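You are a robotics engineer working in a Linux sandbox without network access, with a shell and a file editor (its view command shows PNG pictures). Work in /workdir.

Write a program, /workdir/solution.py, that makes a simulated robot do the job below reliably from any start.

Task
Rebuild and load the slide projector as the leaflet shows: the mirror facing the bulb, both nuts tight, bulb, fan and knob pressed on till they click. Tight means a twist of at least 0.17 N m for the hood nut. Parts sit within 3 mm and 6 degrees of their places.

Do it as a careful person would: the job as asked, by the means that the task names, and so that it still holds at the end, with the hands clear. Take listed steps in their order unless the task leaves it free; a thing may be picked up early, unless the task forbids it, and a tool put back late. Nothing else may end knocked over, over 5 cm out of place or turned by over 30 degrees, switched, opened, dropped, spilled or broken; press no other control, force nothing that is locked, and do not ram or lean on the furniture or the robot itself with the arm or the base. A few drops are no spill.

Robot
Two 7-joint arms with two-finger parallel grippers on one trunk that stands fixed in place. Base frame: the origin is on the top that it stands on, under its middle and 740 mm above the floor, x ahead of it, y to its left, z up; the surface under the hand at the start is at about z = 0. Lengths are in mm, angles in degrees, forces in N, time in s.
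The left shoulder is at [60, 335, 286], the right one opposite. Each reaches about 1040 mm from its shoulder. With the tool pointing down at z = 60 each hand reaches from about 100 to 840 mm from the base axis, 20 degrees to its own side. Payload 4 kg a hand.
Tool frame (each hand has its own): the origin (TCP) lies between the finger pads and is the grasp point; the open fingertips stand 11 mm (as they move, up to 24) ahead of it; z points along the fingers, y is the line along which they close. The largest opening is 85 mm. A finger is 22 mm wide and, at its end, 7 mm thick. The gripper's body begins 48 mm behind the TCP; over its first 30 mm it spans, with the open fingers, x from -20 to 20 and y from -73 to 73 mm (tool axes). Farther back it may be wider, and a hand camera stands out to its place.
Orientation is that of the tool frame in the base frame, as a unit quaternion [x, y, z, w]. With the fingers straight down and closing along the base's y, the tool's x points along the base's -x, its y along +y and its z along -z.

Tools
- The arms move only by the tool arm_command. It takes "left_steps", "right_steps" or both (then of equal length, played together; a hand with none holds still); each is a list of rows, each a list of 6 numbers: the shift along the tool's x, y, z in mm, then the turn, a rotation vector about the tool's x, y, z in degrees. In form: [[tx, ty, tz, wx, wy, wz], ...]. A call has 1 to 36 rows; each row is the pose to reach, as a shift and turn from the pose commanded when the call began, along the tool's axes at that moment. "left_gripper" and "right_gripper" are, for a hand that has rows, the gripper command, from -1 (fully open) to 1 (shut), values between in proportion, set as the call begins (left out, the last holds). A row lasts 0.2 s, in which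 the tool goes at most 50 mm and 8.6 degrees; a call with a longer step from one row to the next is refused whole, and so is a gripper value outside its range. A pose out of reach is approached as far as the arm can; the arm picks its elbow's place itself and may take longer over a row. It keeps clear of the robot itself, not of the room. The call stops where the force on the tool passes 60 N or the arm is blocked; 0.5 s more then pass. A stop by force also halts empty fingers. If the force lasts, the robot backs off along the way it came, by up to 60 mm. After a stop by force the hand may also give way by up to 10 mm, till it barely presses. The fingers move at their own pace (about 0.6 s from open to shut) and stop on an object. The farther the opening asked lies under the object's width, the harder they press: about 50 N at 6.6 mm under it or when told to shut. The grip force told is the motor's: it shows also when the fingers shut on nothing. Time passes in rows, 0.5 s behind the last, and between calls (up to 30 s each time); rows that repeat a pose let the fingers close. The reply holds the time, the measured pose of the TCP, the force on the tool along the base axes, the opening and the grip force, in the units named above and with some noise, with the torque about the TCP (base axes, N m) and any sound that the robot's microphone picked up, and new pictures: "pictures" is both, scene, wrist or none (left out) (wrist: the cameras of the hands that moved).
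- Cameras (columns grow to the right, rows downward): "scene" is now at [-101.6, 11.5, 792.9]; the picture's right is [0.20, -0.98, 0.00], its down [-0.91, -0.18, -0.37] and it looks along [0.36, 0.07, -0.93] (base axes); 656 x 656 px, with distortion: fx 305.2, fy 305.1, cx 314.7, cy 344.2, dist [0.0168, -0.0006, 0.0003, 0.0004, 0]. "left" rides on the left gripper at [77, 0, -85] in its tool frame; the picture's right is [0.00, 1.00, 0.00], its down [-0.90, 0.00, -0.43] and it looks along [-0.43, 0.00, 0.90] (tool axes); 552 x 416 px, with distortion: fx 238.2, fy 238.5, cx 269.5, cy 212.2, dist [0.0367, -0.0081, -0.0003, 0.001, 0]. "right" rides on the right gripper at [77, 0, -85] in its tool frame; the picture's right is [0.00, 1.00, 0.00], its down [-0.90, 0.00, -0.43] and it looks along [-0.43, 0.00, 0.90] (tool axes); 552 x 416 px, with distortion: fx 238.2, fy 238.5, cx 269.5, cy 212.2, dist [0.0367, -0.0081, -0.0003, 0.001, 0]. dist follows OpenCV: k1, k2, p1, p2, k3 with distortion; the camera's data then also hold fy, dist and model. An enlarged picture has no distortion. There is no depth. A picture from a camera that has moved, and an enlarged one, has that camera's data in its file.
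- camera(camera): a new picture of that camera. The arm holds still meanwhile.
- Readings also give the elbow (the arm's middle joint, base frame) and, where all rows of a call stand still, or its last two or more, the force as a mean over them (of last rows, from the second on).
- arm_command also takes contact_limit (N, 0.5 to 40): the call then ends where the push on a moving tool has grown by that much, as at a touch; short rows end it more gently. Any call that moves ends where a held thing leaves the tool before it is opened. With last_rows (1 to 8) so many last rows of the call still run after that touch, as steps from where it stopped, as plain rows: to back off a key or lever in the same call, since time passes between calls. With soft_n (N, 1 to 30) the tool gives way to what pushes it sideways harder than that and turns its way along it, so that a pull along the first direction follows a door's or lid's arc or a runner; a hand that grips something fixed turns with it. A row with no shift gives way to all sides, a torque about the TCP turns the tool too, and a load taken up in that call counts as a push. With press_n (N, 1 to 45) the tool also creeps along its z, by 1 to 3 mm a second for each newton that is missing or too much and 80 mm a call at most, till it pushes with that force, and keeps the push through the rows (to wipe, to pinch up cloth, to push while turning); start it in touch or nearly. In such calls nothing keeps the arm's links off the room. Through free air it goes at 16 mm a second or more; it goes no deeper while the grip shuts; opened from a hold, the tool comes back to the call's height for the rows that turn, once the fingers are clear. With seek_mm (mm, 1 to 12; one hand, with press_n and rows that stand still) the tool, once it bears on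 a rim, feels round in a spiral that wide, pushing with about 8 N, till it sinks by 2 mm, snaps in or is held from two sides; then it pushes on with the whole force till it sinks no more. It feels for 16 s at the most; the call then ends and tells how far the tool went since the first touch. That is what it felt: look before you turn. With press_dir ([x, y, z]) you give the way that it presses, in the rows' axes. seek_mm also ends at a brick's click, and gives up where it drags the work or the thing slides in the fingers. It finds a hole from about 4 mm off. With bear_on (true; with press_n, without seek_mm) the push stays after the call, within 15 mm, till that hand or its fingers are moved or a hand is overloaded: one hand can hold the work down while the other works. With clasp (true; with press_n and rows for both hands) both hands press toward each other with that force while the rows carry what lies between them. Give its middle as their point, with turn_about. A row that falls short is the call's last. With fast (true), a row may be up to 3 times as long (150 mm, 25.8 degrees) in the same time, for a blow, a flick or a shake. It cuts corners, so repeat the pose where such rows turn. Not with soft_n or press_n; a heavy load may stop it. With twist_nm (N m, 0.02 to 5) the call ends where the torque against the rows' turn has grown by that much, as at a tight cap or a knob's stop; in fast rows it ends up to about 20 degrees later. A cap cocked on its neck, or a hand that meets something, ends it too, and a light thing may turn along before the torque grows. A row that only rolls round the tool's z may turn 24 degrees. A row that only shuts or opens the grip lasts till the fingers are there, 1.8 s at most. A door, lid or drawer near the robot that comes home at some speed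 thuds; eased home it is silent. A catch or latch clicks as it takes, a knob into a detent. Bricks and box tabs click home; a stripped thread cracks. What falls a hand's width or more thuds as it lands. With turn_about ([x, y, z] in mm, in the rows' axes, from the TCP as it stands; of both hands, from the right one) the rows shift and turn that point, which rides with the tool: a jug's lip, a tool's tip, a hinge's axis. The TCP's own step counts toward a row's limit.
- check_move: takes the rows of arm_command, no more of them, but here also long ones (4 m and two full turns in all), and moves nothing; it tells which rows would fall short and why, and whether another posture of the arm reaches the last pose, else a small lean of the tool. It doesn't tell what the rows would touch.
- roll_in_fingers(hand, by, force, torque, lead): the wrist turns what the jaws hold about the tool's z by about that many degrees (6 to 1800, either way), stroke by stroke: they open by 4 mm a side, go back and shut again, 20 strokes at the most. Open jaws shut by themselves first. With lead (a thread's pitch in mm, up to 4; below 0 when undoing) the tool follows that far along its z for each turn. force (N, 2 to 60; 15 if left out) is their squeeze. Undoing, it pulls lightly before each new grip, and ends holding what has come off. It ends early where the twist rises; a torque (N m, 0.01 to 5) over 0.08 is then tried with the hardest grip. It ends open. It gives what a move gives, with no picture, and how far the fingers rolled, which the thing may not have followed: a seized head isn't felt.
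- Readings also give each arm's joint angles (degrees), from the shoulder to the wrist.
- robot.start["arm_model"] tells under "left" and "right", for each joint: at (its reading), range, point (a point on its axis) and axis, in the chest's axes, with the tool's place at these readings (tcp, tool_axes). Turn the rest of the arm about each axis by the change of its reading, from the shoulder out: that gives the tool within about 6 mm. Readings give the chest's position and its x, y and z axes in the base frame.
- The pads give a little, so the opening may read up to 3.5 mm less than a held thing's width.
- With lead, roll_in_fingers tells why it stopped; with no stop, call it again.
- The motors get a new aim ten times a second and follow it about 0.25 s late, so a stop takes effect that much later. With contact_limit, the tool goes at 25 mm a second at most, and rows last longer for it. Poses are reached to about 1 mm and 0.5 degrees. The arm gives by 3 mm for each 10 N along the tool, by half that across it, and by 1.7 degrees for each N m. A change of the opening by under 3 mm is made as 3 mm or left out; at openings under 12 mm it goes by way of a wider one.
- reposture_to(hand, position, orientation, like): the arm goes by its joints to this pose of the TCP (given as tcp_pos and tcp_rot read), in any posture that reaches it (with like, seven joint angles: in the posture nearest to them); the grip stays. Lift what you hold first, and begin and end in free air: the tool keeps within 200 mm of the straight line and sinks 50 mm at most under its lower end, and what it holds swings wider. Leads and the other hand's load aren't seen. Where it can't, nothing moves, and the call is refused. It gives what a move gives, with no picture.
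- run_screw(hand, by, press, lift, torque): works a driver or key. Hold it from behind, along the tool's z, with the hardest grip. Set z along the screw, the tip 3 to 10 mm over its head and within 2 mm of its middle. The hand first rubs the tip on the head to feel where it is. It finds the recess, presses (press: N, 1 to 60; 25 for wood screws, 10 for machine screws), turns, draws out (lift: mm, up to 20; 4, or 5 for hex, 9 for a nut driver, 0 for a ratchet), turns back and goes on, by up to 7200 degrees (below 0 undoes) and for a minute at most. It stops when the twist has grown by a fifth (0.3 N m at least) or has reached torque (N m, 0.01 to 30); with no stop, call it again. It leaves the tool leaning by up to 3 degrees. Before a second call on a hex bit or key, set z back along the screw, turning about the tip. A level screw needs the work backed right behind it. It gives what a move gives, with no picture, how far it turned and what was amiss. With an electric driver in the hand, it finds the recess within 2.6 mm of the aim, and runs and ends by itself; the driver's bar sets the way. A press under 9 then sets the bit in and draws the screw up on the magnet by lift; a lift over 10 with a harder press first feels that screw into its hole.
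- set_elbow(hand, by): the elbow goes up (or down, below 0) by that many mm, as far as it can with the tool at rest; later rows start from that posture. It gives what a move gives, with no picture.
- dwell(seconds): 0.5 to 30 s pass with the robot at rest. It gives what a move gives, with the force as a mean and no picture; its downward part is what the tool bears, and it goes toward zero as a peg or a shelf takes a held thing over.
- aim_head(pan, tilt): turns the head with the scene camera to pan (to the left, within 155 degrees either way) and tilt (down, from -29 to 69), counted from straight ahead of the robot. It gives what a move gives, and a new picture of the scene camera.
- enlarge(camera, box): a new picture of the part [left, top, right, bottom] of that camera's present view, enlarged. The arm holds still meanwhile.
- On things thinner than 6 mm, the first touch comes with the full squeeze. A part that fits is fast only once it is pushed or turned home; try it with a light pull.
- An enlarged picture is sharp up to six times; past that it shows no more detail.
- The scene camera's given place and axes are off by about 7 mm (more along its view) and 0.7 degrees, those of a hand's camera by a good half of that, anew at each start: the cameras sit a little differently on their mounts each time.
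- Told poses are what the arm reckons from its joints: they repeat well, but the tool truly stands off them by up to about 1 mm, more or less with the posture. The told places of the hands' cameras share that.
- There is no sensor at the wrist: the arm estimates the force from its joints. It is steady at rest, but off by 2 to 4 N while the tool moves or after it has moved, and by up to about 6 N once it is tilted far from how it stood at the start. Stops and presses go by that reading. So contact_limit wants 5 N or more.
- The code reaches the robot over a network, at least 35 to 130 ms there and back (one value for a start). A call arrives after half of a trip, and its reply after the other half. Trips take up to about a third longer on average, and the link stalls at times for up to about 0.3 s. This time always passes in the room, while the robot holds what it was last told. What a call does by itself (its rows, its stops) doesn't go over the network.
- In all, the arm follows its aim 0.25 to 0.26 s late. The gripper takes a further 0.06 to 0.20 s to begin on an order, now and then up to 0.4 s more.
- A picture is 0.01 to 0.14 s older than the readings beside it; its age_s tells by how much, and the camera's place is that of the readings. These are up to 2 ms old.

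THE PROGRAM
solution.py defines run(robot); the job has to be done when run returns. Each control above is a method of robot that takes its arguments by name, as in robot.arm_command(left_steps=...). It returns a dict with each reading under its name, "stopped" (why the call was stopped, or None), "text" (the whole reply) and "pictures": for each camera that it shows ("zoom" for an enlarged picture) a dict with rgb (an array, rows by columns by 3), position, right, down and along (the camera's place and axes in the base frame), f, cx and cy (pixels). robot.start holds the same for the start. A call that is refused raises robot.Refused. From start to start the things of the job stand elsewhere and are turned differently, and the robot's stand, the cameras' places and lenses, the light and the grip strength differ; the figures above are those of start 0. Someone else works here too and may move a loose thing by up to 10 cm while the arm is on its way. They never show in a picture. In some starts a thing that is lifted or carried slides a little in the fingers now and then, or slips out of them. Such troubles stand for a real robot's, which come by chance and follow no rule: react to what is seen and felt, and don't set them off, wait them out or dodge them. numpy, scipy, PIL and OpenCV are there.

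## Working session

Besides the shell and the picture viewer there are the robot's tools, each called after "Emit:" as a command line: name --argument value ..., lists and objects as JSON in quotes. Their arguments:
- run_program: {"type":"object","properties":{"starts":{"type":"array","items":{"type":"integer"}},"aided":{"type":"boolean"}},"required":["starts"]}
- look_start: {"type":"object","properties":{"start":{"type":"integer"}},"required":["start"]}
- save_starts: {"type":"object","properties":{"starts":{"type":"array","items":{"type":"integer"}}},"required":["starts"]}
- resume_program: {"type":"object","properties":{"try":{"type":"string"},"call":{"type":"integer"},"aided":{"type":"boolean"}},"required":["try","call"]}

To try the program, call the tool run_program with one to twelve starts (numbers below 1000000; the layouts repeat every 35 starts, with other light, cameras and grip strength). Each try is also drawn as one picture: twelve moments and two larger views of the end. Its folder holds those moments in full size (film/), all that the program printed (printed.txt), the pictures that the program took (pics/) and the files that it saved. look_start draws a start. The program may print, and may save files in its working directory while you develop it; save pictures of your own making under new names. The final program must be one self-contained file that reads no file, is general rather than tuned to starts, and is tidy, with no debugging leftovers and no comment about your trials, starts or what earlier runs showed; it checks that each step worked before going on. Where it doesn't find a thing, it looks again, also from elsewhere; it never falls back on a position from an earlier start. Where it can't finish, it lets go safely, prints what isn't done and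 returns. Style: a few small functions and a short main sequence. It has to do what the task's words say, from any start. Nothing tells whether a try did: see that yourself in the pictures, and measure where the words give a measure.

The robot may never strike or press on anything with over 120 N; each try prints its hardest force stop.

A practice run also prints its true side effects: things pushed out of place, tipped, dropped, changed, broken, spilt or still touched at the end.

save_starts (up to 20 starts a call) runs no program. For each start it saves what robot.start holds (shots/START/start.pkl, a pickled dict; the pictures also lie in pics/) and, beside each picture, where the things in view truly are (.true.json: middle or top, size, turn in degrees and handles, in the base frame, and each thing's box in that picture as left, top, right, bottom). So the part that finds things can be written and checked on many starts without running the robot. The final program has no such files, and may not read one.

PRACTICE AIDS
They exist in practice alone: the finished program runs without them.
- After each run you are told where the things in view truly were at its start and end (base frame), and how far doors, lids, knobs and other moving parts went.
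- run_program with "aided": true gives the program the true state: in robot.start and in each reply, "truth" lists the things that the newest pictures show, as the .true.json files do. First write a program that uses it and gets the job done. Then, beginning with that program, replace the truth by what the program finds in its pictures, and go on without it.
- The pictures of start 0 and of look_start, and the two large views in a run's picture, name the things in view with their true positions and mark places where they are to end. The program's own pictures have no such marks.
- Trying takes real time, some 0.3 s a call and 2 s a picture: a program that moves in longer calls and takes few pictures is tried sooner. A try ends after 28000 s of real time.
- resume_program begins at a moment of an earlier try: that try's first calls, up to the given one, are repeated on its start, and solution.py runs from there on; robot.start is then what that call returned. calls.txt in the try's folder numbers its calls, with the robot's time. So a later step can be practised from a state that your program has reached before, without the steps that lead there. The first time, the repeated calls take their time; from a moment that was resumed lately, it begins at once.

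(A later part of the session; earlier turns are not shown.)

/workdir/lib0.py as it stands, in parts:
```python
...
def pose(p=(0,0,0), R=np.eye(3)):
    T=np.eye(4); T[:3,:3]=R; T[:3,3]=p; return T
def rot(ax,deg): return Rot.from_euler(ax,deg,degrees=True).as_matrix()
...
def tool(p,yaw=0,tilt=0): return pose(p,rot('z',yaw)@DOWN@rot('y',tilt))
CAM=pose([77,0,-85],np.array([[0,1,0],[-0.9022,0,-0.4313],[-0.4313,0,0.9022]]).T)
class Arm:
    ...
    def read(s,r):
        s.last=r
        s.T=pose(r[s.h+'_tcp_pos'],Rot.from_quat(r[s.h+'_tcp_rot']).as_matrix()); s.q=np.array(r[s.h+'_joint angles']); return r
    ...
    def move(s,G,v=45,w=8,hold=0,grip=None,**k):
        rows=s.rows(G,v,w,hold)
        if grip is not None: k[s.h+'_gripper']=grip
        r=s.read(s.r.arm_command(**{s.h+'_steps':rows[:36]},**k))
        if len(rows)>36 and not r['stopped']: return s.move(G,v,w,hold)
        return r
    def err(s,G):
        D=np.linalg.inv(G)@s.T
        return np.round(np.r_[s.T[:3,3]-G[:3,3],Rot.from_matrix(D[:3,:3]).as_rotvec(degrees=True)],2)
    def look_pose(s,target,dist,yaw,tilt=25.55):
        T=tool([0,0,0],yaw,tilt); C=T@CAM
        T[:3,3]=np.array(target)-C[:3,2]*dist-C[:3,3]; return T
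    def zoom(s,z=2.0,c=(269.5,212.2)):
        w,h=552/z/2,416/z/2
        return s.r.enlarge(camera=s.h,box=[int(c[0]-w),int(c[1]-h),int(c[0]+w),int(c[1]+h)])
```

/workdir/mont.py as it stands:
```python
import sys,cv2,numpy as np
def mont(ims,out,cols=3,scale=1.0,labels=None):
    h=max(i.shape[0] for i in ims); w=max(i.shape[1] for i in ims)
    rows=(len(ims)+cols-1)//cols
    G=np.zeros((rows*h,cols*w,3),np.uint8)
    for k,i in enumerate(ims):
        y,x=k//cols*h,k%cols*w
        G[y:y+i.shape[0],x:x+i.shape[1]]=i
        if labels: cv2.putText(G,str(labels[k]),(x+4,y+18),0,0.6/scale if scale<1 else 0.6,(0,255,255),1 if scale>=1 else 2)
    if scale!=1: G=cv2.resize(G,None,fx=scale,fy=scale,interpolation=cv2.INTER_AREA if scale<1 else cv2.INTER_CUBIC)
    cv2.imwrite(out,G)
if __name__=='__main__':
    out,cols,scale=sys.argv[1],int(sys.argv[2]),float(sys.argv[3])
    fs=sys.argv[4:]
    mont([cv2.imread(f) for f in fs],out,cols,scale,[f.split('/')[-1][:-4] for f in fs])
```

View /workdir/tmp/m.png

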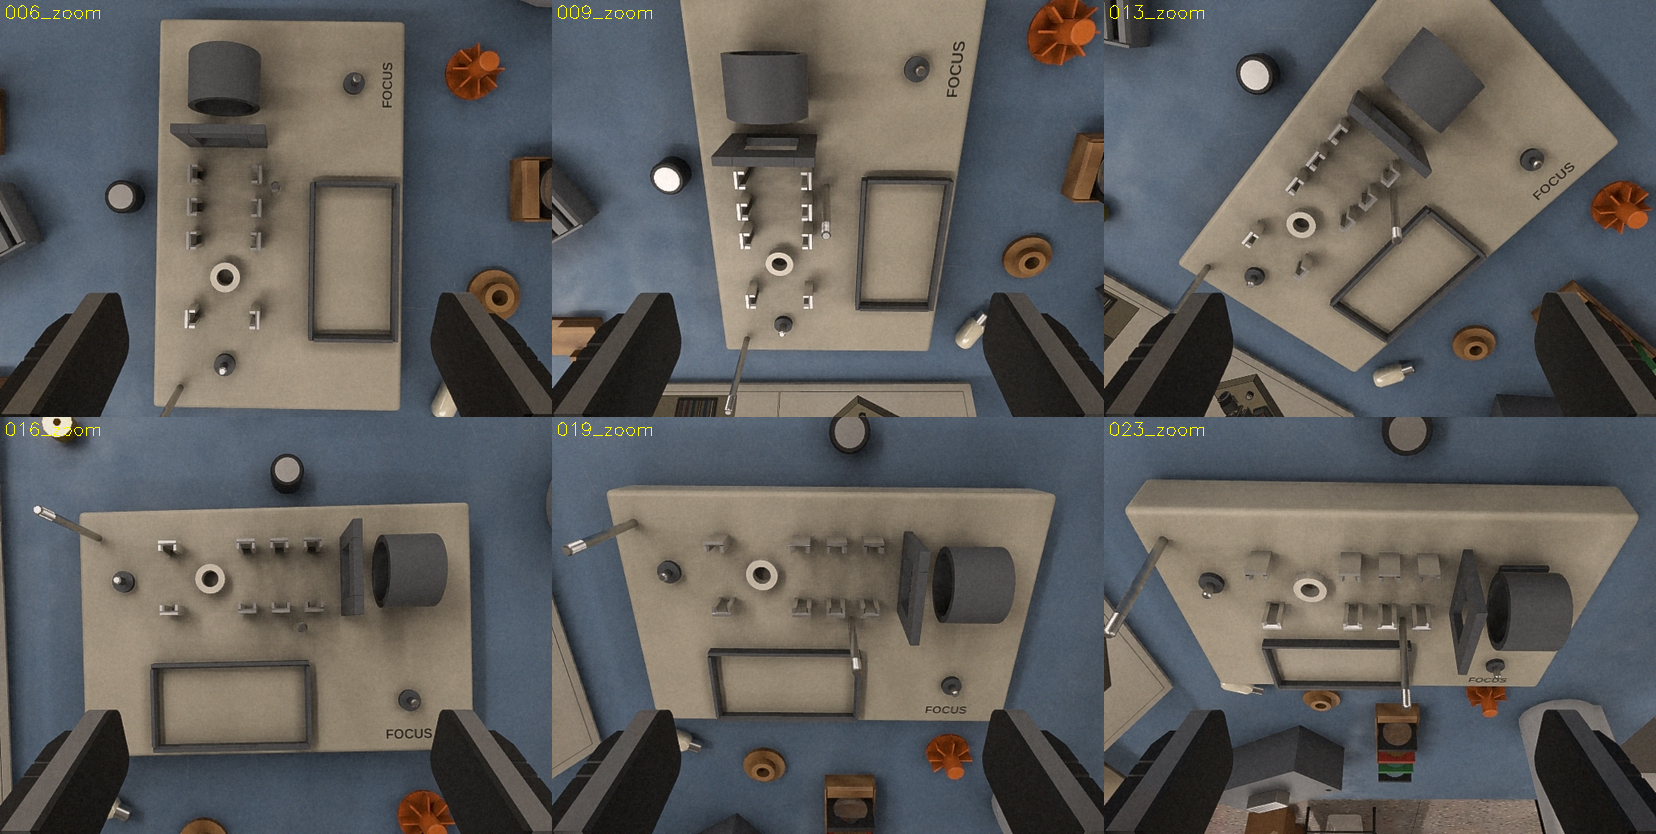

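```bash
cd /workdir; cat > kin.py <<'EOF'
import numpy as np,pickle
from scipy.spatial.transform import Rotation as Rot
def fk(m,q):
    R=np.eye(3); t=np.zeros(3); P=[];A=[]
    for p,a,d in zip(np.array(m['point']),np.array(m['axis']),np.array(q)-m['at']):
        P.append(R@p+t); A.append(R@a)
        Q=Rot.from_rotvec(a*d,degrees=True).as_matrix()
        t=t+R@(p-Q@p); R=R@Q
    return np.array(P)+[0,0,285.8],np.array(A),R@np.array(m['tcp'])+t+[0,0,285.8],R@np.array(m['tool_axes']).T
def swivel(P):
    S,E,W=P[1],P[3],P[5]; u=(W-S)/np.linalg.norm(W-S)
    up=np.array([0,0,1])-u*u[2]; up/=np.linalg.norm(up); l=np.cross(up,u)
    return np.degrees(np.arctan2((E-S)@l,(E-S)@up))
if __name__=='__main__':
  np.set_printoptions(precision=1,suppress=True)
  for s in range(12):
    st=pickle.load(open(f'shots/{s}/start.pkl','rb'))
    for h in ('left','right'):
        m=st['arm_model'][h]; P,A,t,R=fk(m,m['at'])
        print(s,h,np.array(m['at']),'sw',round(swivel(P)),'E',P[3], np.linalg.norm(np.diff(np.vstack([P,t]),axis=0),axis=1))
  st=pickle.load(open(f'shots/4/start.pkl','rb')); m=st['arm_model']['right']
  print(fk(m,np.zeros(7)))
  print(fk(st['arm_model']['left'],np.zeros(7)))
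  for T,q,z in pickle.load(open('runs/004_start4/body_views.pkl','rb'))[:7]:
    P,A,t,R=fk(m,q); print(q,round(swivel(P)),P[3],t-T[:3,3])
EOF
python3 kin.py
```

```text
0 left [ -4.3  16.1 -37.7  84.4   9.8  82.9 146.4] sw 13 E [171.9 345.1 691.2] [128.4 210.5 210.4 208.5 106.  167.4 142.1]
0 right [-30.6  22.1 -71.7  89.8  21.   83.3 137.8] sw -29 E [ 186.2 -416.   678.1] [128.4 210.5 210.5 208.5 106.  167.5 142. ]
1 left [ 23.9  24.  -16.9  66.5   6.8  90.3 140.5] sw 9 E [217.2 266.4 671. ] [128.4 210.5 210.5 208.5 105.9 167.5 142. ]
1 right [-128.3  -44.6  -77.2  101.6  -43.3   90.5 -124.5] sw 64 E [237.7 -88.1 580.9] [128.4 210.5 210.4 208.5 105.9 167.4 142.1]
2 left [ 38.8  29.4  -1.5  57.    0.8  93.6 139.9] sw 2 E [224.  205.1 652.7] [128.4 210.5 210.5 208.5 105.9 167.5 142. ]
2 right [ -23.4   23.7   20.2   80.7   -8.2   77.1 -136.2] sw 9 E [ 214.7 -403.1  670.3] [128.4 210.5 210.5 208.5 105.9 167.4 142.1]
3 left [ -7.4  19.1 -41.7  94.   13.3  71.9 143.1] sw 16 E [192.  354.2 684.7] [128.4 210.5 210.5 208.5 105.9 167.5 142. ]
3 right [-35.4  33.1 -75.3  85.6  32.   85.7 140.2] sw -42 E [ 237.4 -468.5  641.5] [128.4 210.5 210.5 208.6 105.9 167.5 142. ]
4 left [ 18.    8.8 -21.1  88.    3.2  83.8 140.8] sw 5 E [120.8 316.3 702. ] [128.4 210.5 210.5 208.5 106.  167.4 142.1]
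4 right [-38.8  34.8 -83.3  81.9  34.6  92.8 138.8] sw -48 E [ 236.1 -485.7  635. ] [128.4 210.5 210.4 208.5 105.9 167.5 142. ]
5 left [ 25.1  12.1 -16.9  87.    3.5  81.5 137.8] sw 5 E [140.6 298.6 697.7] [128.4 210.6 210.5 208.6 105.9 167.5 142. ]
5 right [  35.4   30.9   60.9   89.8  -27.6   75.7 -150.9] sw 32 E [ 244.8 -209.3  644.2] [128.4 210.5 210.5 208.5 105.9 167.4 142.1]
6 left [ 51.2  35.3  16.8  47.5  -9.9  98.3 141.3] sw -11 E [217.8 142.9 628.1] [128.4 210.5 210.4 208.6 105.9 167.4 142.1]
6 right [ -23.6   22.3   23.6   78.6   -8.8   80.9 -133. ] sw 10 E [ 206.  -400.1  674.2] [128.4 210.5 210.5 208.5 106.  167.4 142.1]
7 left [134.6 -41.7  75.5 102.5  40.1  90.  116.3] sw 60 E [260.5 518.8 604.2] [128.4 210.6 210.5 208.5 105.9 167.5 142. ]
7 right [  8.6  22.3 -31.4  82.1  11.6  79.  139.7] sw -15 E [ 216.  -312.9  676.3] [128.4 210.5 210.5 208.5 105.9 167.5 142. ]
8 left [   4.5   14.3   23.    83.6   -5.5   83.2 -161.5] sw -7 E [166.7 327.5 692.9] [128.4 210.5 210.5 208.5 105.9 167.5 142. ]
8 right [ 44.3  16.6   1.5  79.2  -0.5  84.2 137.2] sw 0 E [ 150.  -249.6  689. ] [128.4 210.5 210.5 208.5 105.9 167.5 142. ]
9 left [-26.6  21.3 -66.7  89.6  19.6  82.  138.5] sw 26 E [187.6 404.2 680. ] [128.4 210.6 210.4 208.6 105.9 167.5 142. ]
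9 right [-29.7  31.4 -64.7  88.8  28.9  78.2 142.2] sw -35 E [ 241.8 -444.   647.9] [128.4 210.5 210.5 208.5 105.9 167.5 142. ]
10 left [ 10.6  24.9 -30.1  86.9  12.8  71.6 137.7] sw 15 E [232.8 304.1 668.7] [128.4 210.5 210.5 208.5 106.  167.4 142.1]
10 right [-39.7  39.1 -83.   91.7  39.   84.2 134.1] sw -50 E [ 253.4 -504.8  616.3] [128.4 210.5 210.4 208.5 105.9 167.5 142. ]
11 left [ 33.7  29.4 -10.6  57.4   5.2  93.6 137.3] sw 7 E [233.7 220.6 653.2] [128.4 210.5 210.5 208.5 105.9 167.4 142.1]
11 right [  28.6   18.3   61.1   83.8  -16.1   87.2 -148.1] sw 23 E [ 184.8 -271.9  683.6] [128.4 210.5 210.5 208.5 105.9 167.5 142. ]
(array([[  60. , -330. ,  157.5],
       [  60. , -335.4,  285.8],
       [  60. , -341.8,  496.2],
       [  60.1, -335.3,  706.6],
       [  60. , -329. ,  915. ],
       [  60. , -328.8, 1020.9],
       [  60. , -328.5, 1188.4]]), array([[ 0.,  0.,  1.],
       [ 0.,  1.,  0.],
       [ 0.,  0., -1.],
       [ 0.,  1.,  0.],
       [-0.,  0., -1.],
       [ 0.,  1.,  0.],
       [-0.,  0., -1.]]), array([  60.1, -328.5, 1330.4]), array([[-1.,  0.,  0.],
       [-0., -1., -0.],
       [ 0., -0.,  1.]]))
(array([[  60. ,  330. ,  157.5],
       [  60. ,  335.4,  285.8],
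       [  60. ,  341.7,  496.2],
       [  59.9,  335.3,  706.6],
       [  60. ,  329.1,  915. ],
       [  59.9,  328.8, 1021. ],
       [  59.9,  328.7, 1188.4]]), array([[ 0.,  0., -1.],
       [ 0.,  1.,  0.],
       [-0., -0.,  1.],
       [ 0.,  1.,  0.],
       [ 0., -0.,  1.],
       [ 0.,  1., -0.],
       [-0.,  0.,  1.]]), array([  59.9,  328.6, 1330.5]), array([[-1., -0., -0.],
       [ 0., -1.,  0.],
       [-0.,  0.,  1.]]))
[ 22.   55.5 -65.1  63.   23.5  93.3 103.8] -54 [ 381.9 -209.7  528.9] [ 1.  -0.4 -0.4]
[ 31.4  37.6 -62.5  88.1  34.1  74.9  82.1] -38 [ 279.9 -206.1  622.6] [-0.4  0.1 -0.1]
[ 22.3  41.  -74.2  92.5  40.   77.9 118.3] -47 [ 314.9 -236.3  607.4] [ 0.1 -0.1 -0.2]
[ 50.   60.3 -64.2  47.7  50.2 117.7 175.6] -57 [300.  -58.  499.2] [ 0.1 -0.3  0.2]
[ 15.2  45.8 -81.7  92.8  46.   81.7 168.2] -55 [ 349.7 -262.5  583.7] [0.  0.2 0.1]
[ -19.8   52.8 -100.7  125.5   61.2   52.9  162. ] -67 [ 367.4 -454.4  545.2] [-0.4  0.3  0. ]
[  16.5   84.2 -129.   101.2   77.7  117.3  175.2] -119 [ 465.4 -226.4  333.2] [-0.5  0.1 -0.3]
```

```bash
cd /workdir; cat >> lib0.py <<'EOF'
def ik(h,T):
    s=1 if h=='left' else -1
    v=T[:3,3]-309.5*T[:3,2]-[60,335*s,286]; d=np.linalg.norm(v)
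    if not 245<d<733: return None
    az=np.degrees(np.arctan2(v[1],v[0]))
    j4=180-np.degrees(np.arccos((421**2+314.4**2-d*d)/(2*421*314.4)))
    j2=np.degrees(np.arccos(v[2]/d)-np.arccos((421**2+d*d-314.4**2)/(2*421*d)))
    a,j6,c=Rot.from_matrix((rot('z',az)@rot('y',j2+j4)).T@T[:3,:3]@rot('z',180)).as_euler('ZYZ',degrees=True)
    return np.array([-s*az,j2,0,j4,s*a,j6,s*c])
def go(A,G):
    q=ik(A.h,G)
    if q is None: print('no ik'); return None
    t=A.last['t']
    try:
        r=A.read(A.r.reposture_to(hand=A.h,position=G[:3,3].tolist(),orientation=Rot.from_matrix(G[:3,:3]).as_quat().tolist(),like=np.clip(q,-170,170).tolist()))
    except A.r.Refused as e:
        print('refused',e,q.round()); return None
    print(A.h,'go',q.round(),A.q,A.err(G),round(r['t']-t,1),r['stopped'])
    return r
EOF
cat > solution.py <<'EOF'
import sys,os; sys.path.insert(0,'/workdir')
from lib0 import *
np.set_printoptions(suppress=True,linewidth=200)
def run(robot):
    L=Arm(robot,'left'); R=Arm(robot,'right')
    r=go(L,tool([200,680,350],180+20)); print(r['text'])
    out=[]
    def shot(A,name,target,dist,yaw,tilt,zoom):
        G=A.look_pose(target,dist,yaw,tilt)
        if go(A,G) is None: return
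        A.move(G,hold=2)
        for z in zoom:
            out.append((name,A.h,A.T,A.q,A.zoom(z)['pictures']['zoom']))
    for yaw,tilt in [(0,25),(-60,0),(-90,-20),(-130,-30),(180,-30),(180,10),(140,0),(90,-30)]:
        shot(R,'body',[285,97,50],300,yaw,tilt,[1.6])
    for tg,name in (([385,70,50],'back'),([290,70,50],'mid'),([190,70,60],'front'),([320,150,40],'frame')):
      for yaw,tilt in [(0,-10),(-90,-15),(180,-15),(100,-15)]:
        shot(R,name,tg,250,yaw,tilt,[3.6])
    pickle.dump(out,open('views.pkl','wb'))
EOF
```

```text
(no output)
```

Emit:
run_program --starts '[4]'

```text
start 4: the program ran to its end; ended at 157 s after 70 calls; force stops 0; side effects: none; picture: runs/005_start4/film.png
truly, at the start (base frame, mm): projector body middle [285.0, 97.0, 58.0], turned 179.0 degrees; red-framed mirror middle [265.0, 352.0, 29.0], turned -90.0 degrees; condenser lens middle [265.0, 424.0, 29.0], turned -90.0 degrees; green heat filter middle [265.0, 388.0, 29.0], turned -90.0 degrees; condenser lens middle [265.0, 316.0, 29.0], turned -90.0 degrees; lamp hood middle [443.0, 449.0, 40.0], turned 35.0 degrees; projection lens middle [543.0, -381.0, 23.0], turned 57.0 degrees; slide magazine middle [310.0, -169.0, 13.0], turned -62.0 degrees; white photo slide middle [206.0, -253.0, 31.0], turned -90.0 degrees; blue photo slide middle [205.0, -157.0, 31.0], turned -90.0 degrees; yellow photo slide middle [206.0, -317.0, 31.0], turned -90.0 degrees; green photo slide middle [206.0, -189.0, 31.0], turned -90.0 degrees; red photo slide middle [206.0, -285.0, 31.0], turned -90.0 degrees; orange photo slide middle [206.0, -221.0, 31.0], turned -90.0 degrees; projector bulb middle [436.0, 241.0, 9.0], turned -116.0 degrees; orange fan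 middle [164.0, 263.0, 16.0], turned 0.0 degrees
truly, at the end (base frame, mm): projector body middle [285.0, 97.0, 58.0], turned 179.0 degrees; red-framed mirror middle [265.0, 352.0, 29.0], turned -90.0 degrees; condenser lens middle [265.0, 424.0, 29.0], turned -90.0 degrees; green heat filter middle [265.0, 388.0, 29.0], turned -90.0 degrees; condenser lens middle [265.0, 316.0, 29.0], turned -90.0 degrees; lamp hood middle [443.0, 449.0, 40.0], turned 35.0 degrees; projection lens middle [543.0, -381.0, 23.0], turned 57.0 degrees; slide magazine middle [310.0, -169.0, 13.0], turned -62.0 degrees; white photo slide middle [206.0, -253.0, 31.0], turned -90.0 degrees; blue photo slide middle [205.0, -157.0, 31.0], turned -90.0 degrees; yellow photo slide middle [206.0, -317.0, 31.0], turned -90.0 degrees; green photo slide middle [206.0, -189.0, 31.0], turned -90.0 degrees; red photo slide middle [206.0, -285.0, 31.0], turned -90.0 degrees; orange photo slide middle [206.0, -221.0, 31.0], turned -90.0 degrees; projector bulb middle [436.0, 241.0, 9.0], turned -116.0 degrees; orange fan middle [164.0, 263.0, 16.0], turned 0.0 degrees
4  0.1  -0.13  0.12] 3.0 None
right go [ 56.  26.   0.  86.  -0.  68. -96.] [ 56.   25.9   0.2  86.4  -0.1  67.6 -95.7] [ 0.37 -0.02 -0.76 -0.    0.   -0.12] 2.2 None
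right go [ 32.  10.   0. 132. -53.  32. -78.] [ 30.3   9.6  -0.1 132.6 -52.4  33.1 -76.6] [-0.4   0.   -0.19 -0.16  0.    0.04] 3.5 None
right go [ 62.  28.   0.  95.  11.  53. 112.] [ 59.2  27.3  -3.   95.9  12.6  52.8 110.8] [ 0.06  0.   -0.16 -0.1   0.13  0.12] 10.3 None
right go [59. 52.  0. 50.  8. 91. 30.] [59.1 51.7 -0.3 51.2  7.9 90.3 30.1] [-0.4   0.05  0.22  0.04 -0.19 -0.33] 5.0 None
right go [ 41.  49.   0.  56. -10.  86. -39.] [ 40.8  48.6   1.4  57.4 -10.5  85.7 -38. ] [ 0.15 -0.4   0.22 -0.11  0.07  0.01] 4.3 None
right go [  37.   26.    0.  101.  -18.   48. -105.] [  37.4   25.5    1.8  101.3  -19.2   48.  -103.5] [ 0.01  0.15  0.62  0.17 -0.   -0.01] 4.2 None
right go [ 73.  24.   0. 102.  12.  52.  99.] [ 70.5  23.   -3.2 103.1  13.8  51.8  98.3] [ 0.06  0.    0.14 -0.01  0.02 -0.11] 11.1 None
right go [67. 46.  0. 64.  6. 85. 21.] [66.3 44.9 -1.2 65.   6.5 84.  21.3] [ 0.6  -0.05  0.12  0.07  0.14 -0.09] 4.8 None
right go [ 47.  40.   0.  76. -11.  75. -43.] [ 47.1  39.    0.9  76.6 -11.8  75.1 -42.2] [ 0.35 -0.2  -0.28  0.11 -0.06 -0.01] 4.1 None
right go [  46.   18.    0.  114.  -19.   41. -112.] [  45.8   17.6    1.1  114.3  -19.3   41.1 -111.1] [-0.29  0.05 -0.08  0.01  0.15  0.1 ] 4.3 None
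right go [ 87.  21.   0. 105.  12.  55.  86.] [ 85.6  20.2  -1.5 105.4  12.7  54.6  85.6] [-0.24 -0.4   0.04  0.01  0.13  0.11] 10.8 None
right go [77. 41.  0. 71.  3. 83. 12.] [76.  40.1 -0.8 72.5  3.9 82.  12.1] [-0.3  -0.45  0.22  0.1  -0.03  0.15] 4.6 None
right go [ 56.  31.   0.  89. -13.  69. -50.] [ 56.2  30.7   1.6  90.1 -14.   68.5 -48.8] [-0.15 -0.2   0.02  0.14  0.07  0.21] 4.0 None
right go [  59.   10.    0.  123.  -16.   37. -127.] [  59.3    9.3    0.9  123.7  -17.    36.6 -125.4] [ 0.21 -0.25 -0.08  0.05 -0.09 -0.32] 4.7 None
right go [ 73.  34.   0.  86.  11.  58. 101.] [69.8 33.7 -3.8 86.7 13.7 57.4 99.7] [ 0.26  0.1  -0.56 -0.09  0.24  0.24] 12.3 None
right go [ 68.  61.   0.  33.   6. 100.  23.] [67.2 60.2 -0.2 35.   5.8 98.6 23.1] [ 0.1   0.25 -0.28  0.12  0.05 -0.34] 4.9 None
right go [ 50.  51.   0.  54. -11.  85. -48.] [ 49.6  50.7   0.   55.1 -11.3  84.  -47.6] [ 0.35  0.   -0.18  0.01  0.18  0.11] 4.4 None
right go [  50.   28.    0.  100.  -17.   44. -119.] [  49.7   27.3    0.4  100.6  -17.3   43.9 -117.8] [-0.49  0.25 -0.28 -0.23 -0.11 -0.03] 4.5 None
```

```bash
cd /workdir; head -32 runs/005_start4/printed.txt | cut -c1-200 | grep -v "^chest\|^head\|^right_"; python3 - <<'EOF'
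import pickle,cv2
from mont import mont
V=pickle.load(open('runs/005_start4/views.pkl','rb'))
for n in ('back','mid','front','frame'):
    ims=[v[4]['rgb'][...,::-1] for v in V if v[0]==n]
    mont(ims,f'tmp/{n}.png',2,1.4)
EOF
```

```text
left go [-68.   8.   0.  90.   0.  82.  48.] [-63.5   8.9   5.9  88.7  -1.   82.4  49.4] [ 0.1   0.4   0.   -0.11 -0.02 -0.15] 5.4 None
t: 5.4
left_tcp_pos: [200.1, 680.4, 350.0]
left_tcp_rot: [0.985, 0.175, 0.0, 0.001]
left_force: [0.5, 0.8, 0.8]
left_moment: [-0.21, 0.03, -0.17]
left_opening: 85.2
left_finger_force: 0.0
left_joint angles: [-63.5, 8.9, 5.9, 88.7, -1.0, 82.4, 49.4]
left_elbow: [84.0, 390.9, 700.9]
right go [ 48.  41.   0.  64. -18.  92. 134.] [ 45.8  40.9  -3.8  64.7 -16.2  91.6 133.2] [ 0.22 -0.1   0.09  0.14  0.29 -0.09] 9.9 None
right go [67. 31.  0. 77.  0. 71. 53.] [68.3 30.9  1.9 78.  -0.9 71.3 53.5] [-0.4   0.33 -0.26  0.14 -0.21  0.1 ] 4.9 None
right go [ 71.  63.   0.  24.   7. 112.  21.] [ 70.8  61.2   0.5  27.1   6.5 110.4  20.8] [ 0.2  -0.33 -0.24  0.01 -0.03  0.08] 3.2 None
no ik
right go [ 40.  60.   0.  39. -19. 105. -41.] [ 39.6  59.    1.2  40.2 -20.2 104.2 -39.8] [ 0.6  -0.4   0.01  0.14 -0.13  0.08] 4.0 None
right go [ 66.  26.   0.  87.  10.  64. -70.] [ 65.8  24.8   0.1  87.7   9.9  63.6 -69.8] [-0.45 -0.7  -0.04  0.1  -0.13  0.12] 3.0 None
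right go [ 56.  26.   0.  86.  -0.  68. -96.] [ 56.   25.9   0.2  86.4  -0.1  67.6 -95.7] [ 0.37 -0.02 -0.76 -0.    0.   -0.12] 2.2 None
right go [ 32.  10.   0. 132. -53.  32. -78.] [ 30.3   9.6  -0.1 132.6 -52.4  33.1 -76.6] [-0.4   0.   -0.19 -0.16  0.    0.04] 3.5 None
right go [ 62.  28.   0.  95.  11.  53. 112.] [ 59.2  27.3  -3.   95.9  12.6  52.8 110.8] [ 0.06  0.   -0.16 -0.1   0.13  0.12] 10.3 None
right go [59. 52.  0. 50.  8. 91. 30.] [59.1 51.7 -0.3 51.2  7.9 90.3 30.1] [-0.4   0.05  0.22  0.04 -0.19 -0.33] 5.0 None
right go [ 41.  49.   0.  56. -10.  86. -39.] [ 40.8  48.6   1.4  57.4 -10.5  85.7 -38. ] [ 0.15 -0.4   0.22 -0.11  0.07  0.01] 4.3 None
```

View /workdir/tmp/back.png

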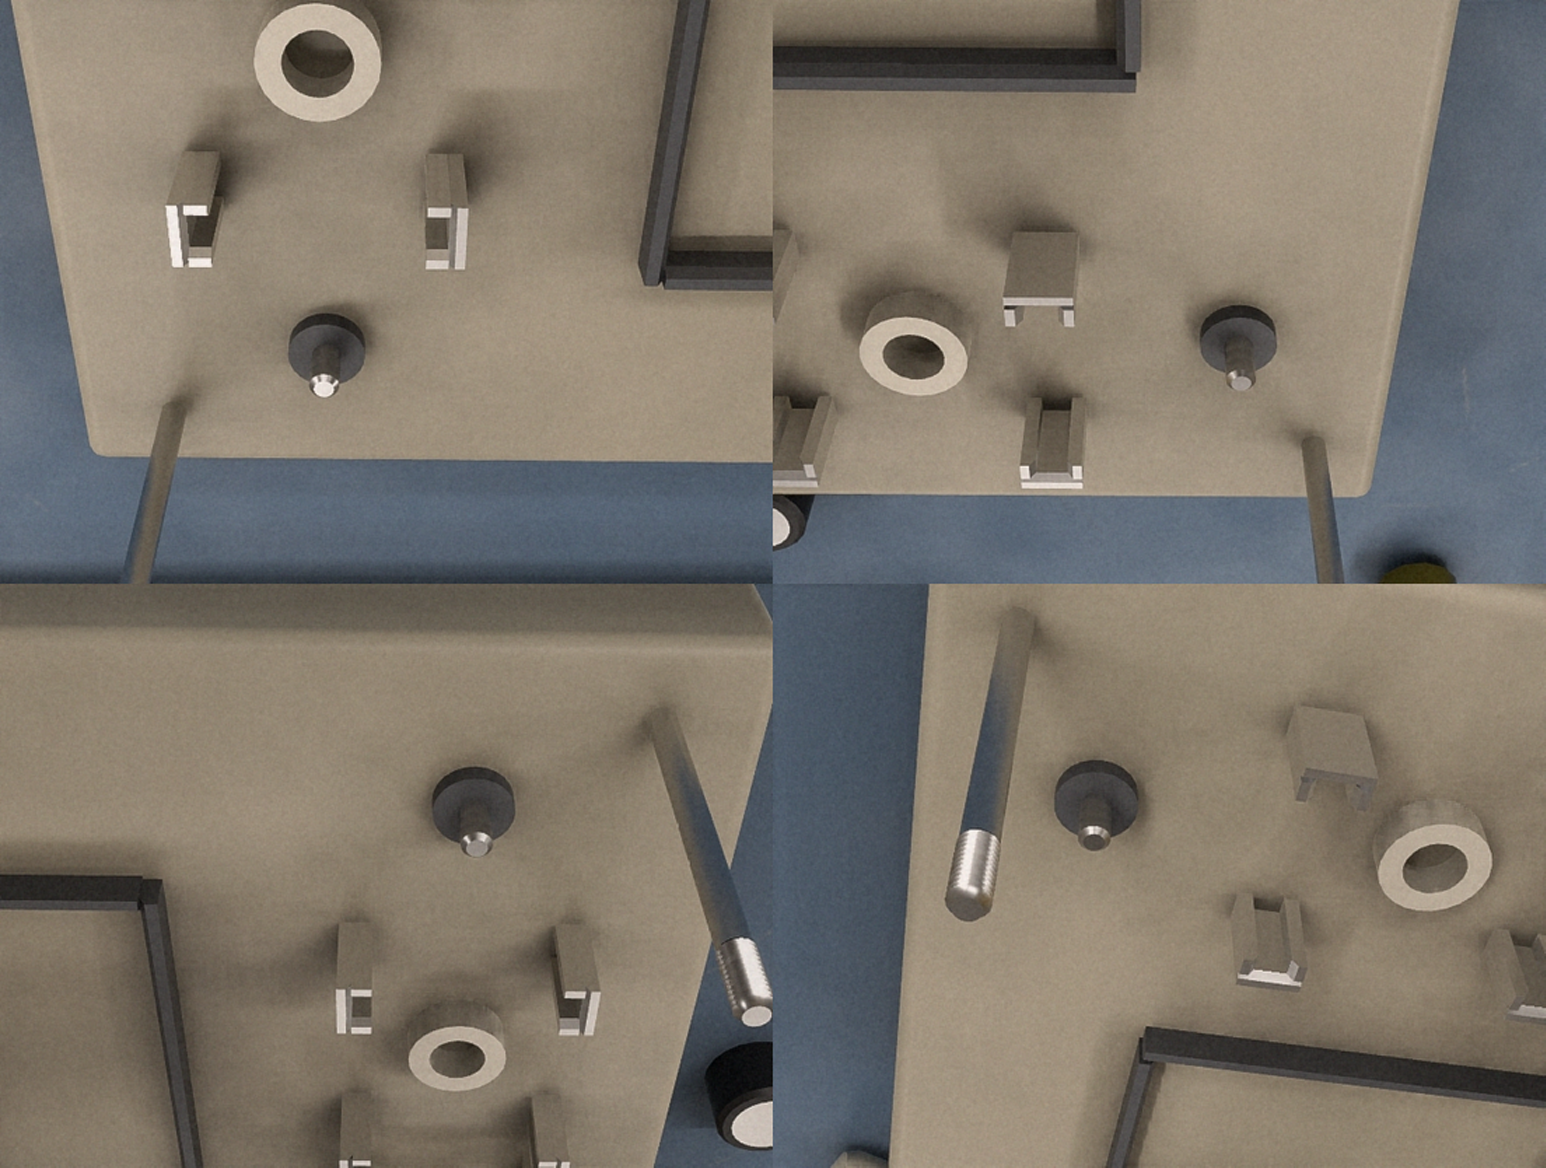

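View /workdir/tmp/front.png

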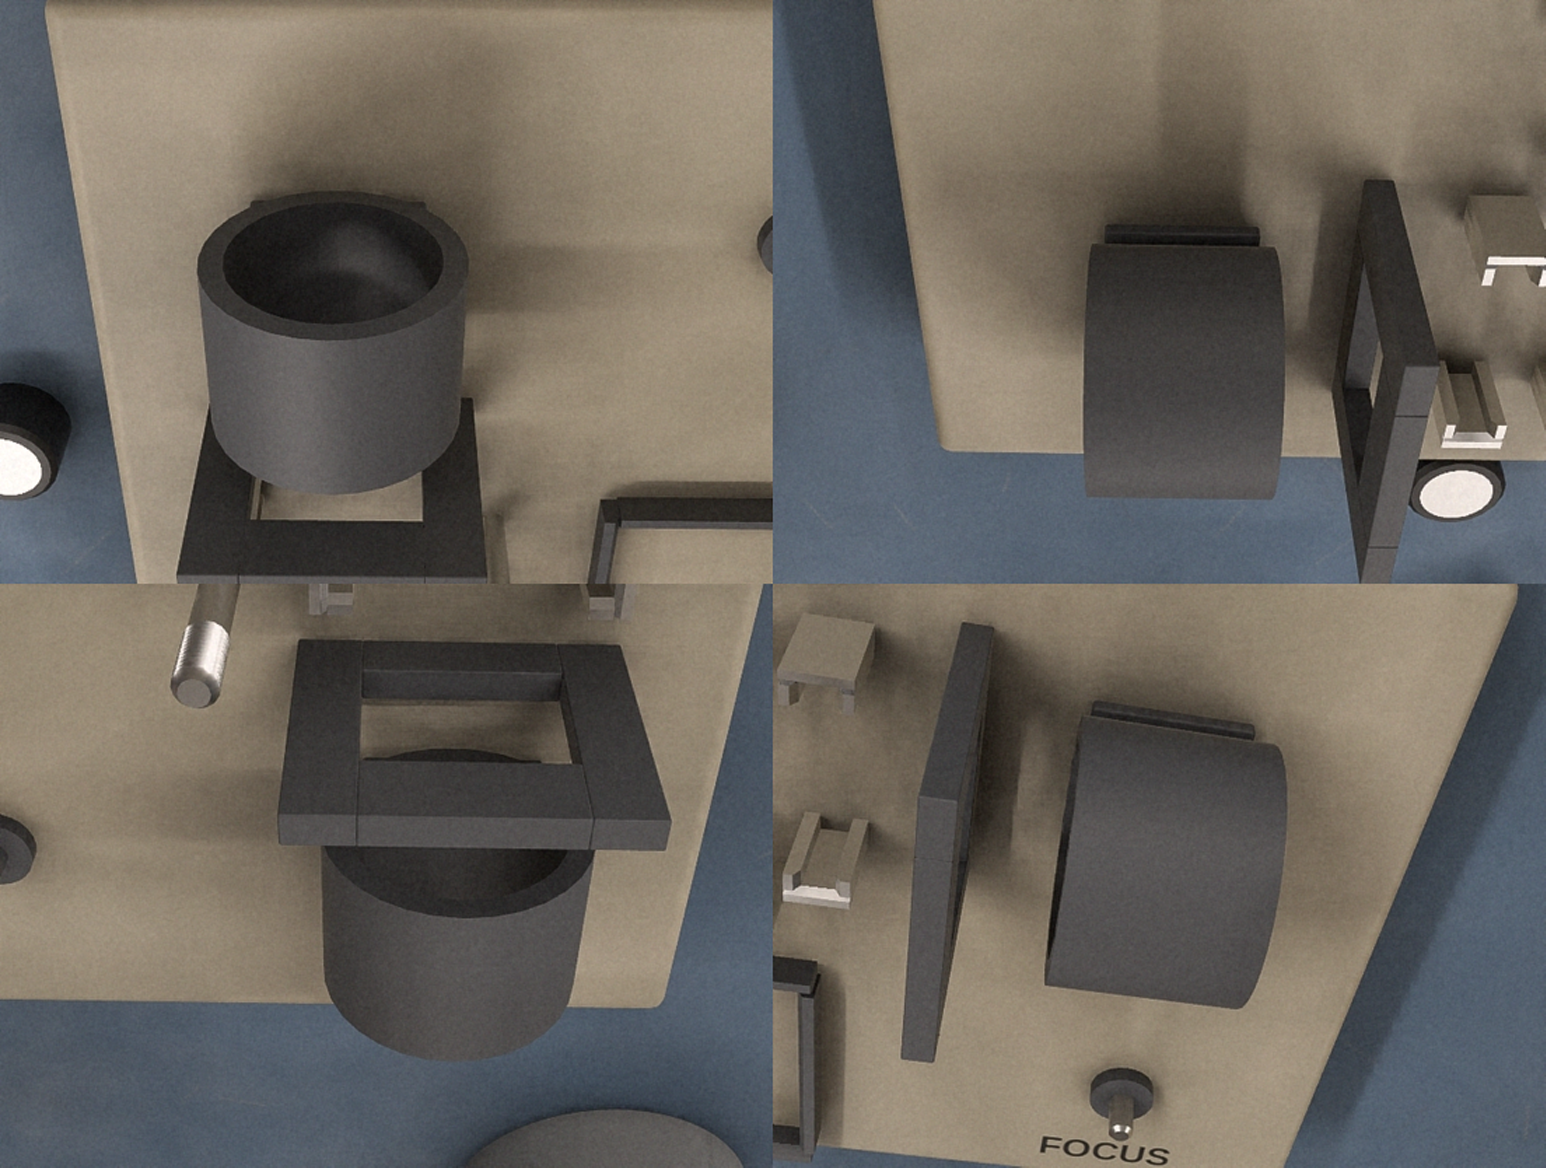

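```bash
cd /workdir
cat > eng.py <<'EOF'
import numpy as np, cv2
from scipy.optimize import least_squares
from scipy.ndimage import map_coordinates
from lib0 import pose, rot, Rot, CAM
def lathe(profile, at=(0,0,0), R=np.eye(3), n=40, scale=(1,1), c=0):
    pr=np.array(profile,float); a=(np.arange(n)+.5)*2*np.pi/n
    k=np.sqrt(2) if n==4 else 1
    V=np.stack([pr[:,:1]*np.cos(a)*scale[0]*k,pr[:,:1]*np.sin(a)*scale[1]*k,pr[:,1:]+0*a],-1).reshape(-1,3)@R.T+at
    i,j=np.meshgrid(np.arange(len(pr)-1),np.arange(n),indexing='ij')
    F=np.stack([i*n+j,i*n+(j+1)%n,(i+1)*n+(j+1)%n,(i+1)*n+j],-1).reshape(-1,4)
    return V,F
def box(x0,x1,y0,y1,z0,z1):
    return lathe([(0,z0),(1,z0),(1,z1),(0,z1)],((x0+x1)/2,(y0+y1)/2,0),n=4,scale=(abs(x1-x0)/2,abs(y1-y0)/2))
def join(parts):
    o=np.cumsum([0]+[len(v) for v,f in parts])
    return np.vstack([v for v,f in parts]),np.vstack([f+k for (v,f),k in zip(parts,o)])
def topo(V,F):
    d={}
    for fi,f in enumerate(F):
        for a,b in zip(f,np.roll(f,-1)): d.setdefault((min(a,b),max(a,b)),[]).append(fi)
    E=[(k,v) for k,v in d.items() if len(v)==2 and np.linalg.norm(V[k[0]]-V[k[1]])>1e-3]
    return np.array([k for k,v in E]),np.array([v for k,v in E])
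def normals(V,F):
    N=np.cross(V[F[:,2]]-V[F[:,0]],V[F[:,3]]-V[F[:,1]]); return N/(np.linalg.norm(N,axis=1,keepdims=True)+1e-12)
def proj(pic,X): return X[:,:2]/X[:,2:]*pic['f']+[pic['cx'],pic['cy']]
def campose(p):
    M=np.array([p['right'],p['down'],p['along']]).T; u,s,vt=np.linalg.svd(M); return pose(p['position'],u@vt)
def xf(T,X): return X@T[:3,:3].T+T[:3,3]
def twist(v): return pose(v[:3],Rot.from_rotvec(v[3:],degrees=True).as_matrix())
def hidden(X,V,F,eps=0.4):
    N=normals(V,F); d=(N*V[F[:,0]]).sum(1); k=d<0; F,N,d=F[k],N[k],d[k]
    t=d/np.minimum(X@N.T,-1e-9)
    ok=(1-t)*np.linalg.norm(X,axis=1)[:,None]>eps
    for i in range(4):
        c=np.cross(V[F[:,i]],V[F[:,(i+1)%4]]); ok&=X@c.T<=1e-7
    return ok.any(1)
def samples(V,F,E,EF,pic,step=5,occ=None):
    N=normals(V,F); fr=(N*V[F[:,0]]).sum(1)<0
    a,b=fr[EF[:,0]],fr[EF[:,1]]
    use=np.nonzero((a!=b)|(a&b&((N[EF[:,0]]*N[EF[:,1]]).sum(1)<.8)))[0]
    u=proj(pic,V); L=np.minimum(np.linalg.norm(u[E[use,0]]-u[E[use,1]],axis=1),3000)/step
    c=np.r_[0,np.cumsum(L)]; s=np.arange(.5,c[-1]); k=np.searchsorted(c,s)-1
    e=E[use[k]]; t=((s-c[k])/L[k])[:,None]
    X=V[e[:,0]]*(1-t)+V[e[:,1]]*t; p=proj(pic,X); h,w=pic['rgb'].shape[:2]
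    ok=(p[:,0]>3)&(p[:,0]<w-4)&(p[:,1]>3)&(p[:,1]<h-4)&(X[:,2]>10)
    e,t,X=e[ok],t[ok],X[ok]
    ok=~hidden(X,V,F)
    if occ is not None: ok&=~hidden(X,*occ)
    return e[ok],t[ok]
def search(pic,p,n,r):
    if 'img' not in pic: pic['img']=cv2.GaussianBlur(pic['rgb'].astype(np.float32),(0,0),.8)
    s=np.arange(-r-1.5,r+1.51,.5); tg=n[:,::-1]*[1,-1]
    I=0
    for o in (-1.5,0,1.5):
        q=(p[:,None]+n[:,None]*s[None,:,None]+tg[:,None]*o).astype(np.float32)
        I=I+cv2.remap(pic['img'],q[...,0],q[...,1],cv2.INTER_LINEAR,borderMode=cv2.BORDER_REPLICATE)/3
    g=np.linalg.norm(I[:,4:]-I[:,:-4],axis=2); s=s[2:-2]
    pk=(g[:,1:-1]>=g[:,2:])&(g[:,1:-1]>g[:,:-2])
    sc=pk*np.sqrt(g[:,1:-1])*np.exp(-.5*(s[1:-1]/(.7*r))**2)
    k=sc.argmax(1)+1; i=np.arange(len(p)); a,b,c=g[i,k-1],g[i,k],g[i,k+1]
    off=s[k]+.25*(a-c)/np.minimum(a-2*b+c,-1e-6)
    return off,np.where(sc.max(1)>0,np.clip((b-6)/14,0,1),0)
def fit(fn,x0,pics,prior,ranges=(12,8,5,3,2),verbose=False,occ=None,step=5):
    """fn(x)->(V,F,[T cam<-obj per pic]); prior: sigma per param"""
    x=np.array(x0,float); V,F,_=fn(x); E,EF=topo(V,F)
    for r in ranges:
        V,F,Ts=fn(x); S=[]
        for i,(pic,T) in enumerate(zip(pics,Ts)):
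            W=xf(T,V); e,t=samples(W,F,E,EF,pic,step,occ=None if occ is None else occ[i])
            if not len(e): S.append(None); continue
            a,b=proj(pic,W[e[:,0]]),proj(pic,W[e[:,1]]); d=b-a; n=d[:,::-1]*[1,-1]/np.linalg.norm(d,axis=1,keepdims=True)
            p=proj(pic,W[e[:,0]]*(1-t)+W[e[:,1]]*t); off,w=search(pic,p,n,r)
            S.append((e,t,n,(p*n).sum(1)+off,w))
        def res(x):
            V,F,Ts=fn(x)
            return np.concatenate([(proj(pic,xf(T,V[s[0][:,0]]*(1-s[1])+V[s[0][:,1]]*s[1]))*s[2]).sum(1)-s[3] for pic,T,s in zip(pics,Ts,S) if s is not None])
        w0=np.concatenate([s[4] for s in S if s is not None]); r0=res(x)
        J=np.array([(res(x+1e-3*np.eye(len(x))[i])-r0)/1e-3 for i in range(len(x))]).T
        dx=np.zeros(len(x)); P=np.diag(1/np.array(prior,float)**2)
        for it in range(8):
            rr=r0+J@dx; w=w0/(1+(rr/(r*.25*(1+2*.5**it)))**2)**2
            H=J.T@(J*w[:,None])+P; dx=-np.linalg.solve(H,J.T@(w*r0)+P@(x-x0))
        x=x+dx
        if verbose: print(r,len(r0),'inl',round(float((w0*(abs(rr)<1)).sum()/len(rr)),3),'med',np.median(abs(rr[w0>.5])).round(3))
    return x,np.sqrt(np.diag(np.linalg.inv(H)))
def overlay(V,F,T,pic,scale=1,occ=None):
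    E,EF=topo(V,F); W=xf(T,V); e,t=samples(W,F,E,EF,pic,4/scale**.5,occ)
    p=proj(pic,W[e[:,0]]*(1-t)+W[e[:,1]]*t); im=cv2.resize(pic['rgb'][...,::-1],None,fx=scale,fy=scale,interpolation=cv2.INTER_CUBIC)
    for q in (p+.5)*scale-.5: cv2.circle(im,(int(q[0]*16),int(q[1]*16)),10,(0,255,0),-1,cv2.LINE_AA,4)
    return im
EOF
cat > ba.py <<'EOF'
import pickle,sys
from eng import *
np.set_printoptions(suppress=True,precision=2,linewidth=200)
V=pickle.load(open('runs/005_start4/views.pkl','rb'))
for v in V[:3]: print(np.linalg.inv(v[2])@campose(v[4]))
pics=[v[4] for v in V]; C=[campose(p) for p in pics]
B=pose([285,97,0],rot('z',179))
# hand-picked corners in the 1.4x montages
def P(name,k,x,y):
    i=[j for j,v in enumerate(V) if v[0]==name][k]
    return i,np.array([x/1.4-(k%2)*552,y/1.4-(k//2)*416])
pts={'socket':[P('back',0,318,62),P('back',1,914,356),P('back',2,457,1058),P('back',3,1435,867)],
'fantip':[P('back',0,323,388),P('back',1,1240,383),P('back',2,477,849),P('back',3,1094,842)],
'fandisc':[P('back',0,326,353),P('back',1,1239,343),P('back',2,474,810),P('back',3,1097,804)],
'studtip':[P('back',2,756,1016),P('back',3,970,906)],
'stud2tip':[P('front',2,195,693)],
'studfoot':[P('back',0,176,405),P('back',1,1313,440),P('back',2,660,715),P('back',3,1021,613)],
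'post(+x,+y)':[P('back',0,166,205),P('back',1,1021,488),P('back',2,586,1034),P('back',3,1377,779)],
'frame':[P('back',0,641,286),P('back',1,1136,92),P('back',2,163,897),P('back',3,1146,1048)],
'gate(+x,-y)':[P('front',0,488,576),P('front',1,1403,365),P('front',2,278,843),P('front',3,934,1061)],
'gate(+x,+y)':[P('front',0,177,575),P('front',2,668,849),P('front',3,954,799)],
'tubefront':[P('front',0,333,265),P('front',1,1086,335),P('front',3,1272,850)],
}
def tri(obs,C):
    A=np.zeros((3,3));b=np.zeros(3)
    for i,u in obs:
        d=C[i][:3,:3]@np.r_[(u-[pics[i]['cx'],pics[i]['cy']])/pics[i]['f'],1]; d/=np.linalg.norm(d); M=np.eye(3)-np.outer(d,d); A+=M; b+=M@C[i][:3,3]
    return np.linalg.lstsq(A,b,rcond=None)[0]
def res(x):
    Cs=[c@twist(x) for c in C]; o=[x*[.3,.3,.3,3,3,3]]
    for k in ('socket','fantip','fandisc','studtip','studfoot','frame','gate(+x,-y)','gate(+x,+y)'):
        X=tri(pts[k],Cs)
        for i,u in pts[k]: o.append(proj(pics[i],xf(np.linalg.inv(Cs[i]),X[None]))[0]-u)
    return np.concatenate(o)
r=least_squares(res,np.zeros(6),loss='soft_l1'); print(r.x,np.abs(r.fun).mean())
Cs=[c@twist(r.x) for c in C]
for k in pts: print(k,xf(np.linalg.inv(B),tri(pts[k],Cs)))
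EOF
python3 ba.py
```

```text
[[ -0.    -0.9   -0.43  77.06]
 [  1.    -0.    -0.     1.23]
 [ -0.    -0.43   0.9  -84.67]
 [  0.     0.     0.     1.  ]]
[[ -0.    -0.9   -0.43  77.9 ]
 [  1.    -0.    -0.     0.47]
 [ -0.    -0.43   0.9  -84.58]
 [  0.     0.     0.     1.  ]]
[[ -0.    -0.9   -0.43  78.06]
 [  1.    -0.     0.    -0.33]
 [ -0.    -0.43   0.9  -84.99]
 [  0.     0.     0.     1.  ]]
[-0.17 -2.54  0.77  0.14 -0.21 -0.11] 0.6474116300121151
socket [-45.99  39.32  46.57]
fantip [-116.64   39.14   54.58]
fandisc [-116.83   39.09   42.18]
studtip [-136.59   75.3   117.41]
stud2tip [127.99 -33.56 -71.61]
studfoot [-136.93   75.13   36.84]
post(+x,+y) [-68.91  66.76  59.63]
frame [-94.77 -26.46  46.17]
gate(+x,-y) [53.35  7.42 94.86]
gate(+x,+y) [52.48 70.88 95.07]
tubefront [110.76  39.12  58.6 ]
```

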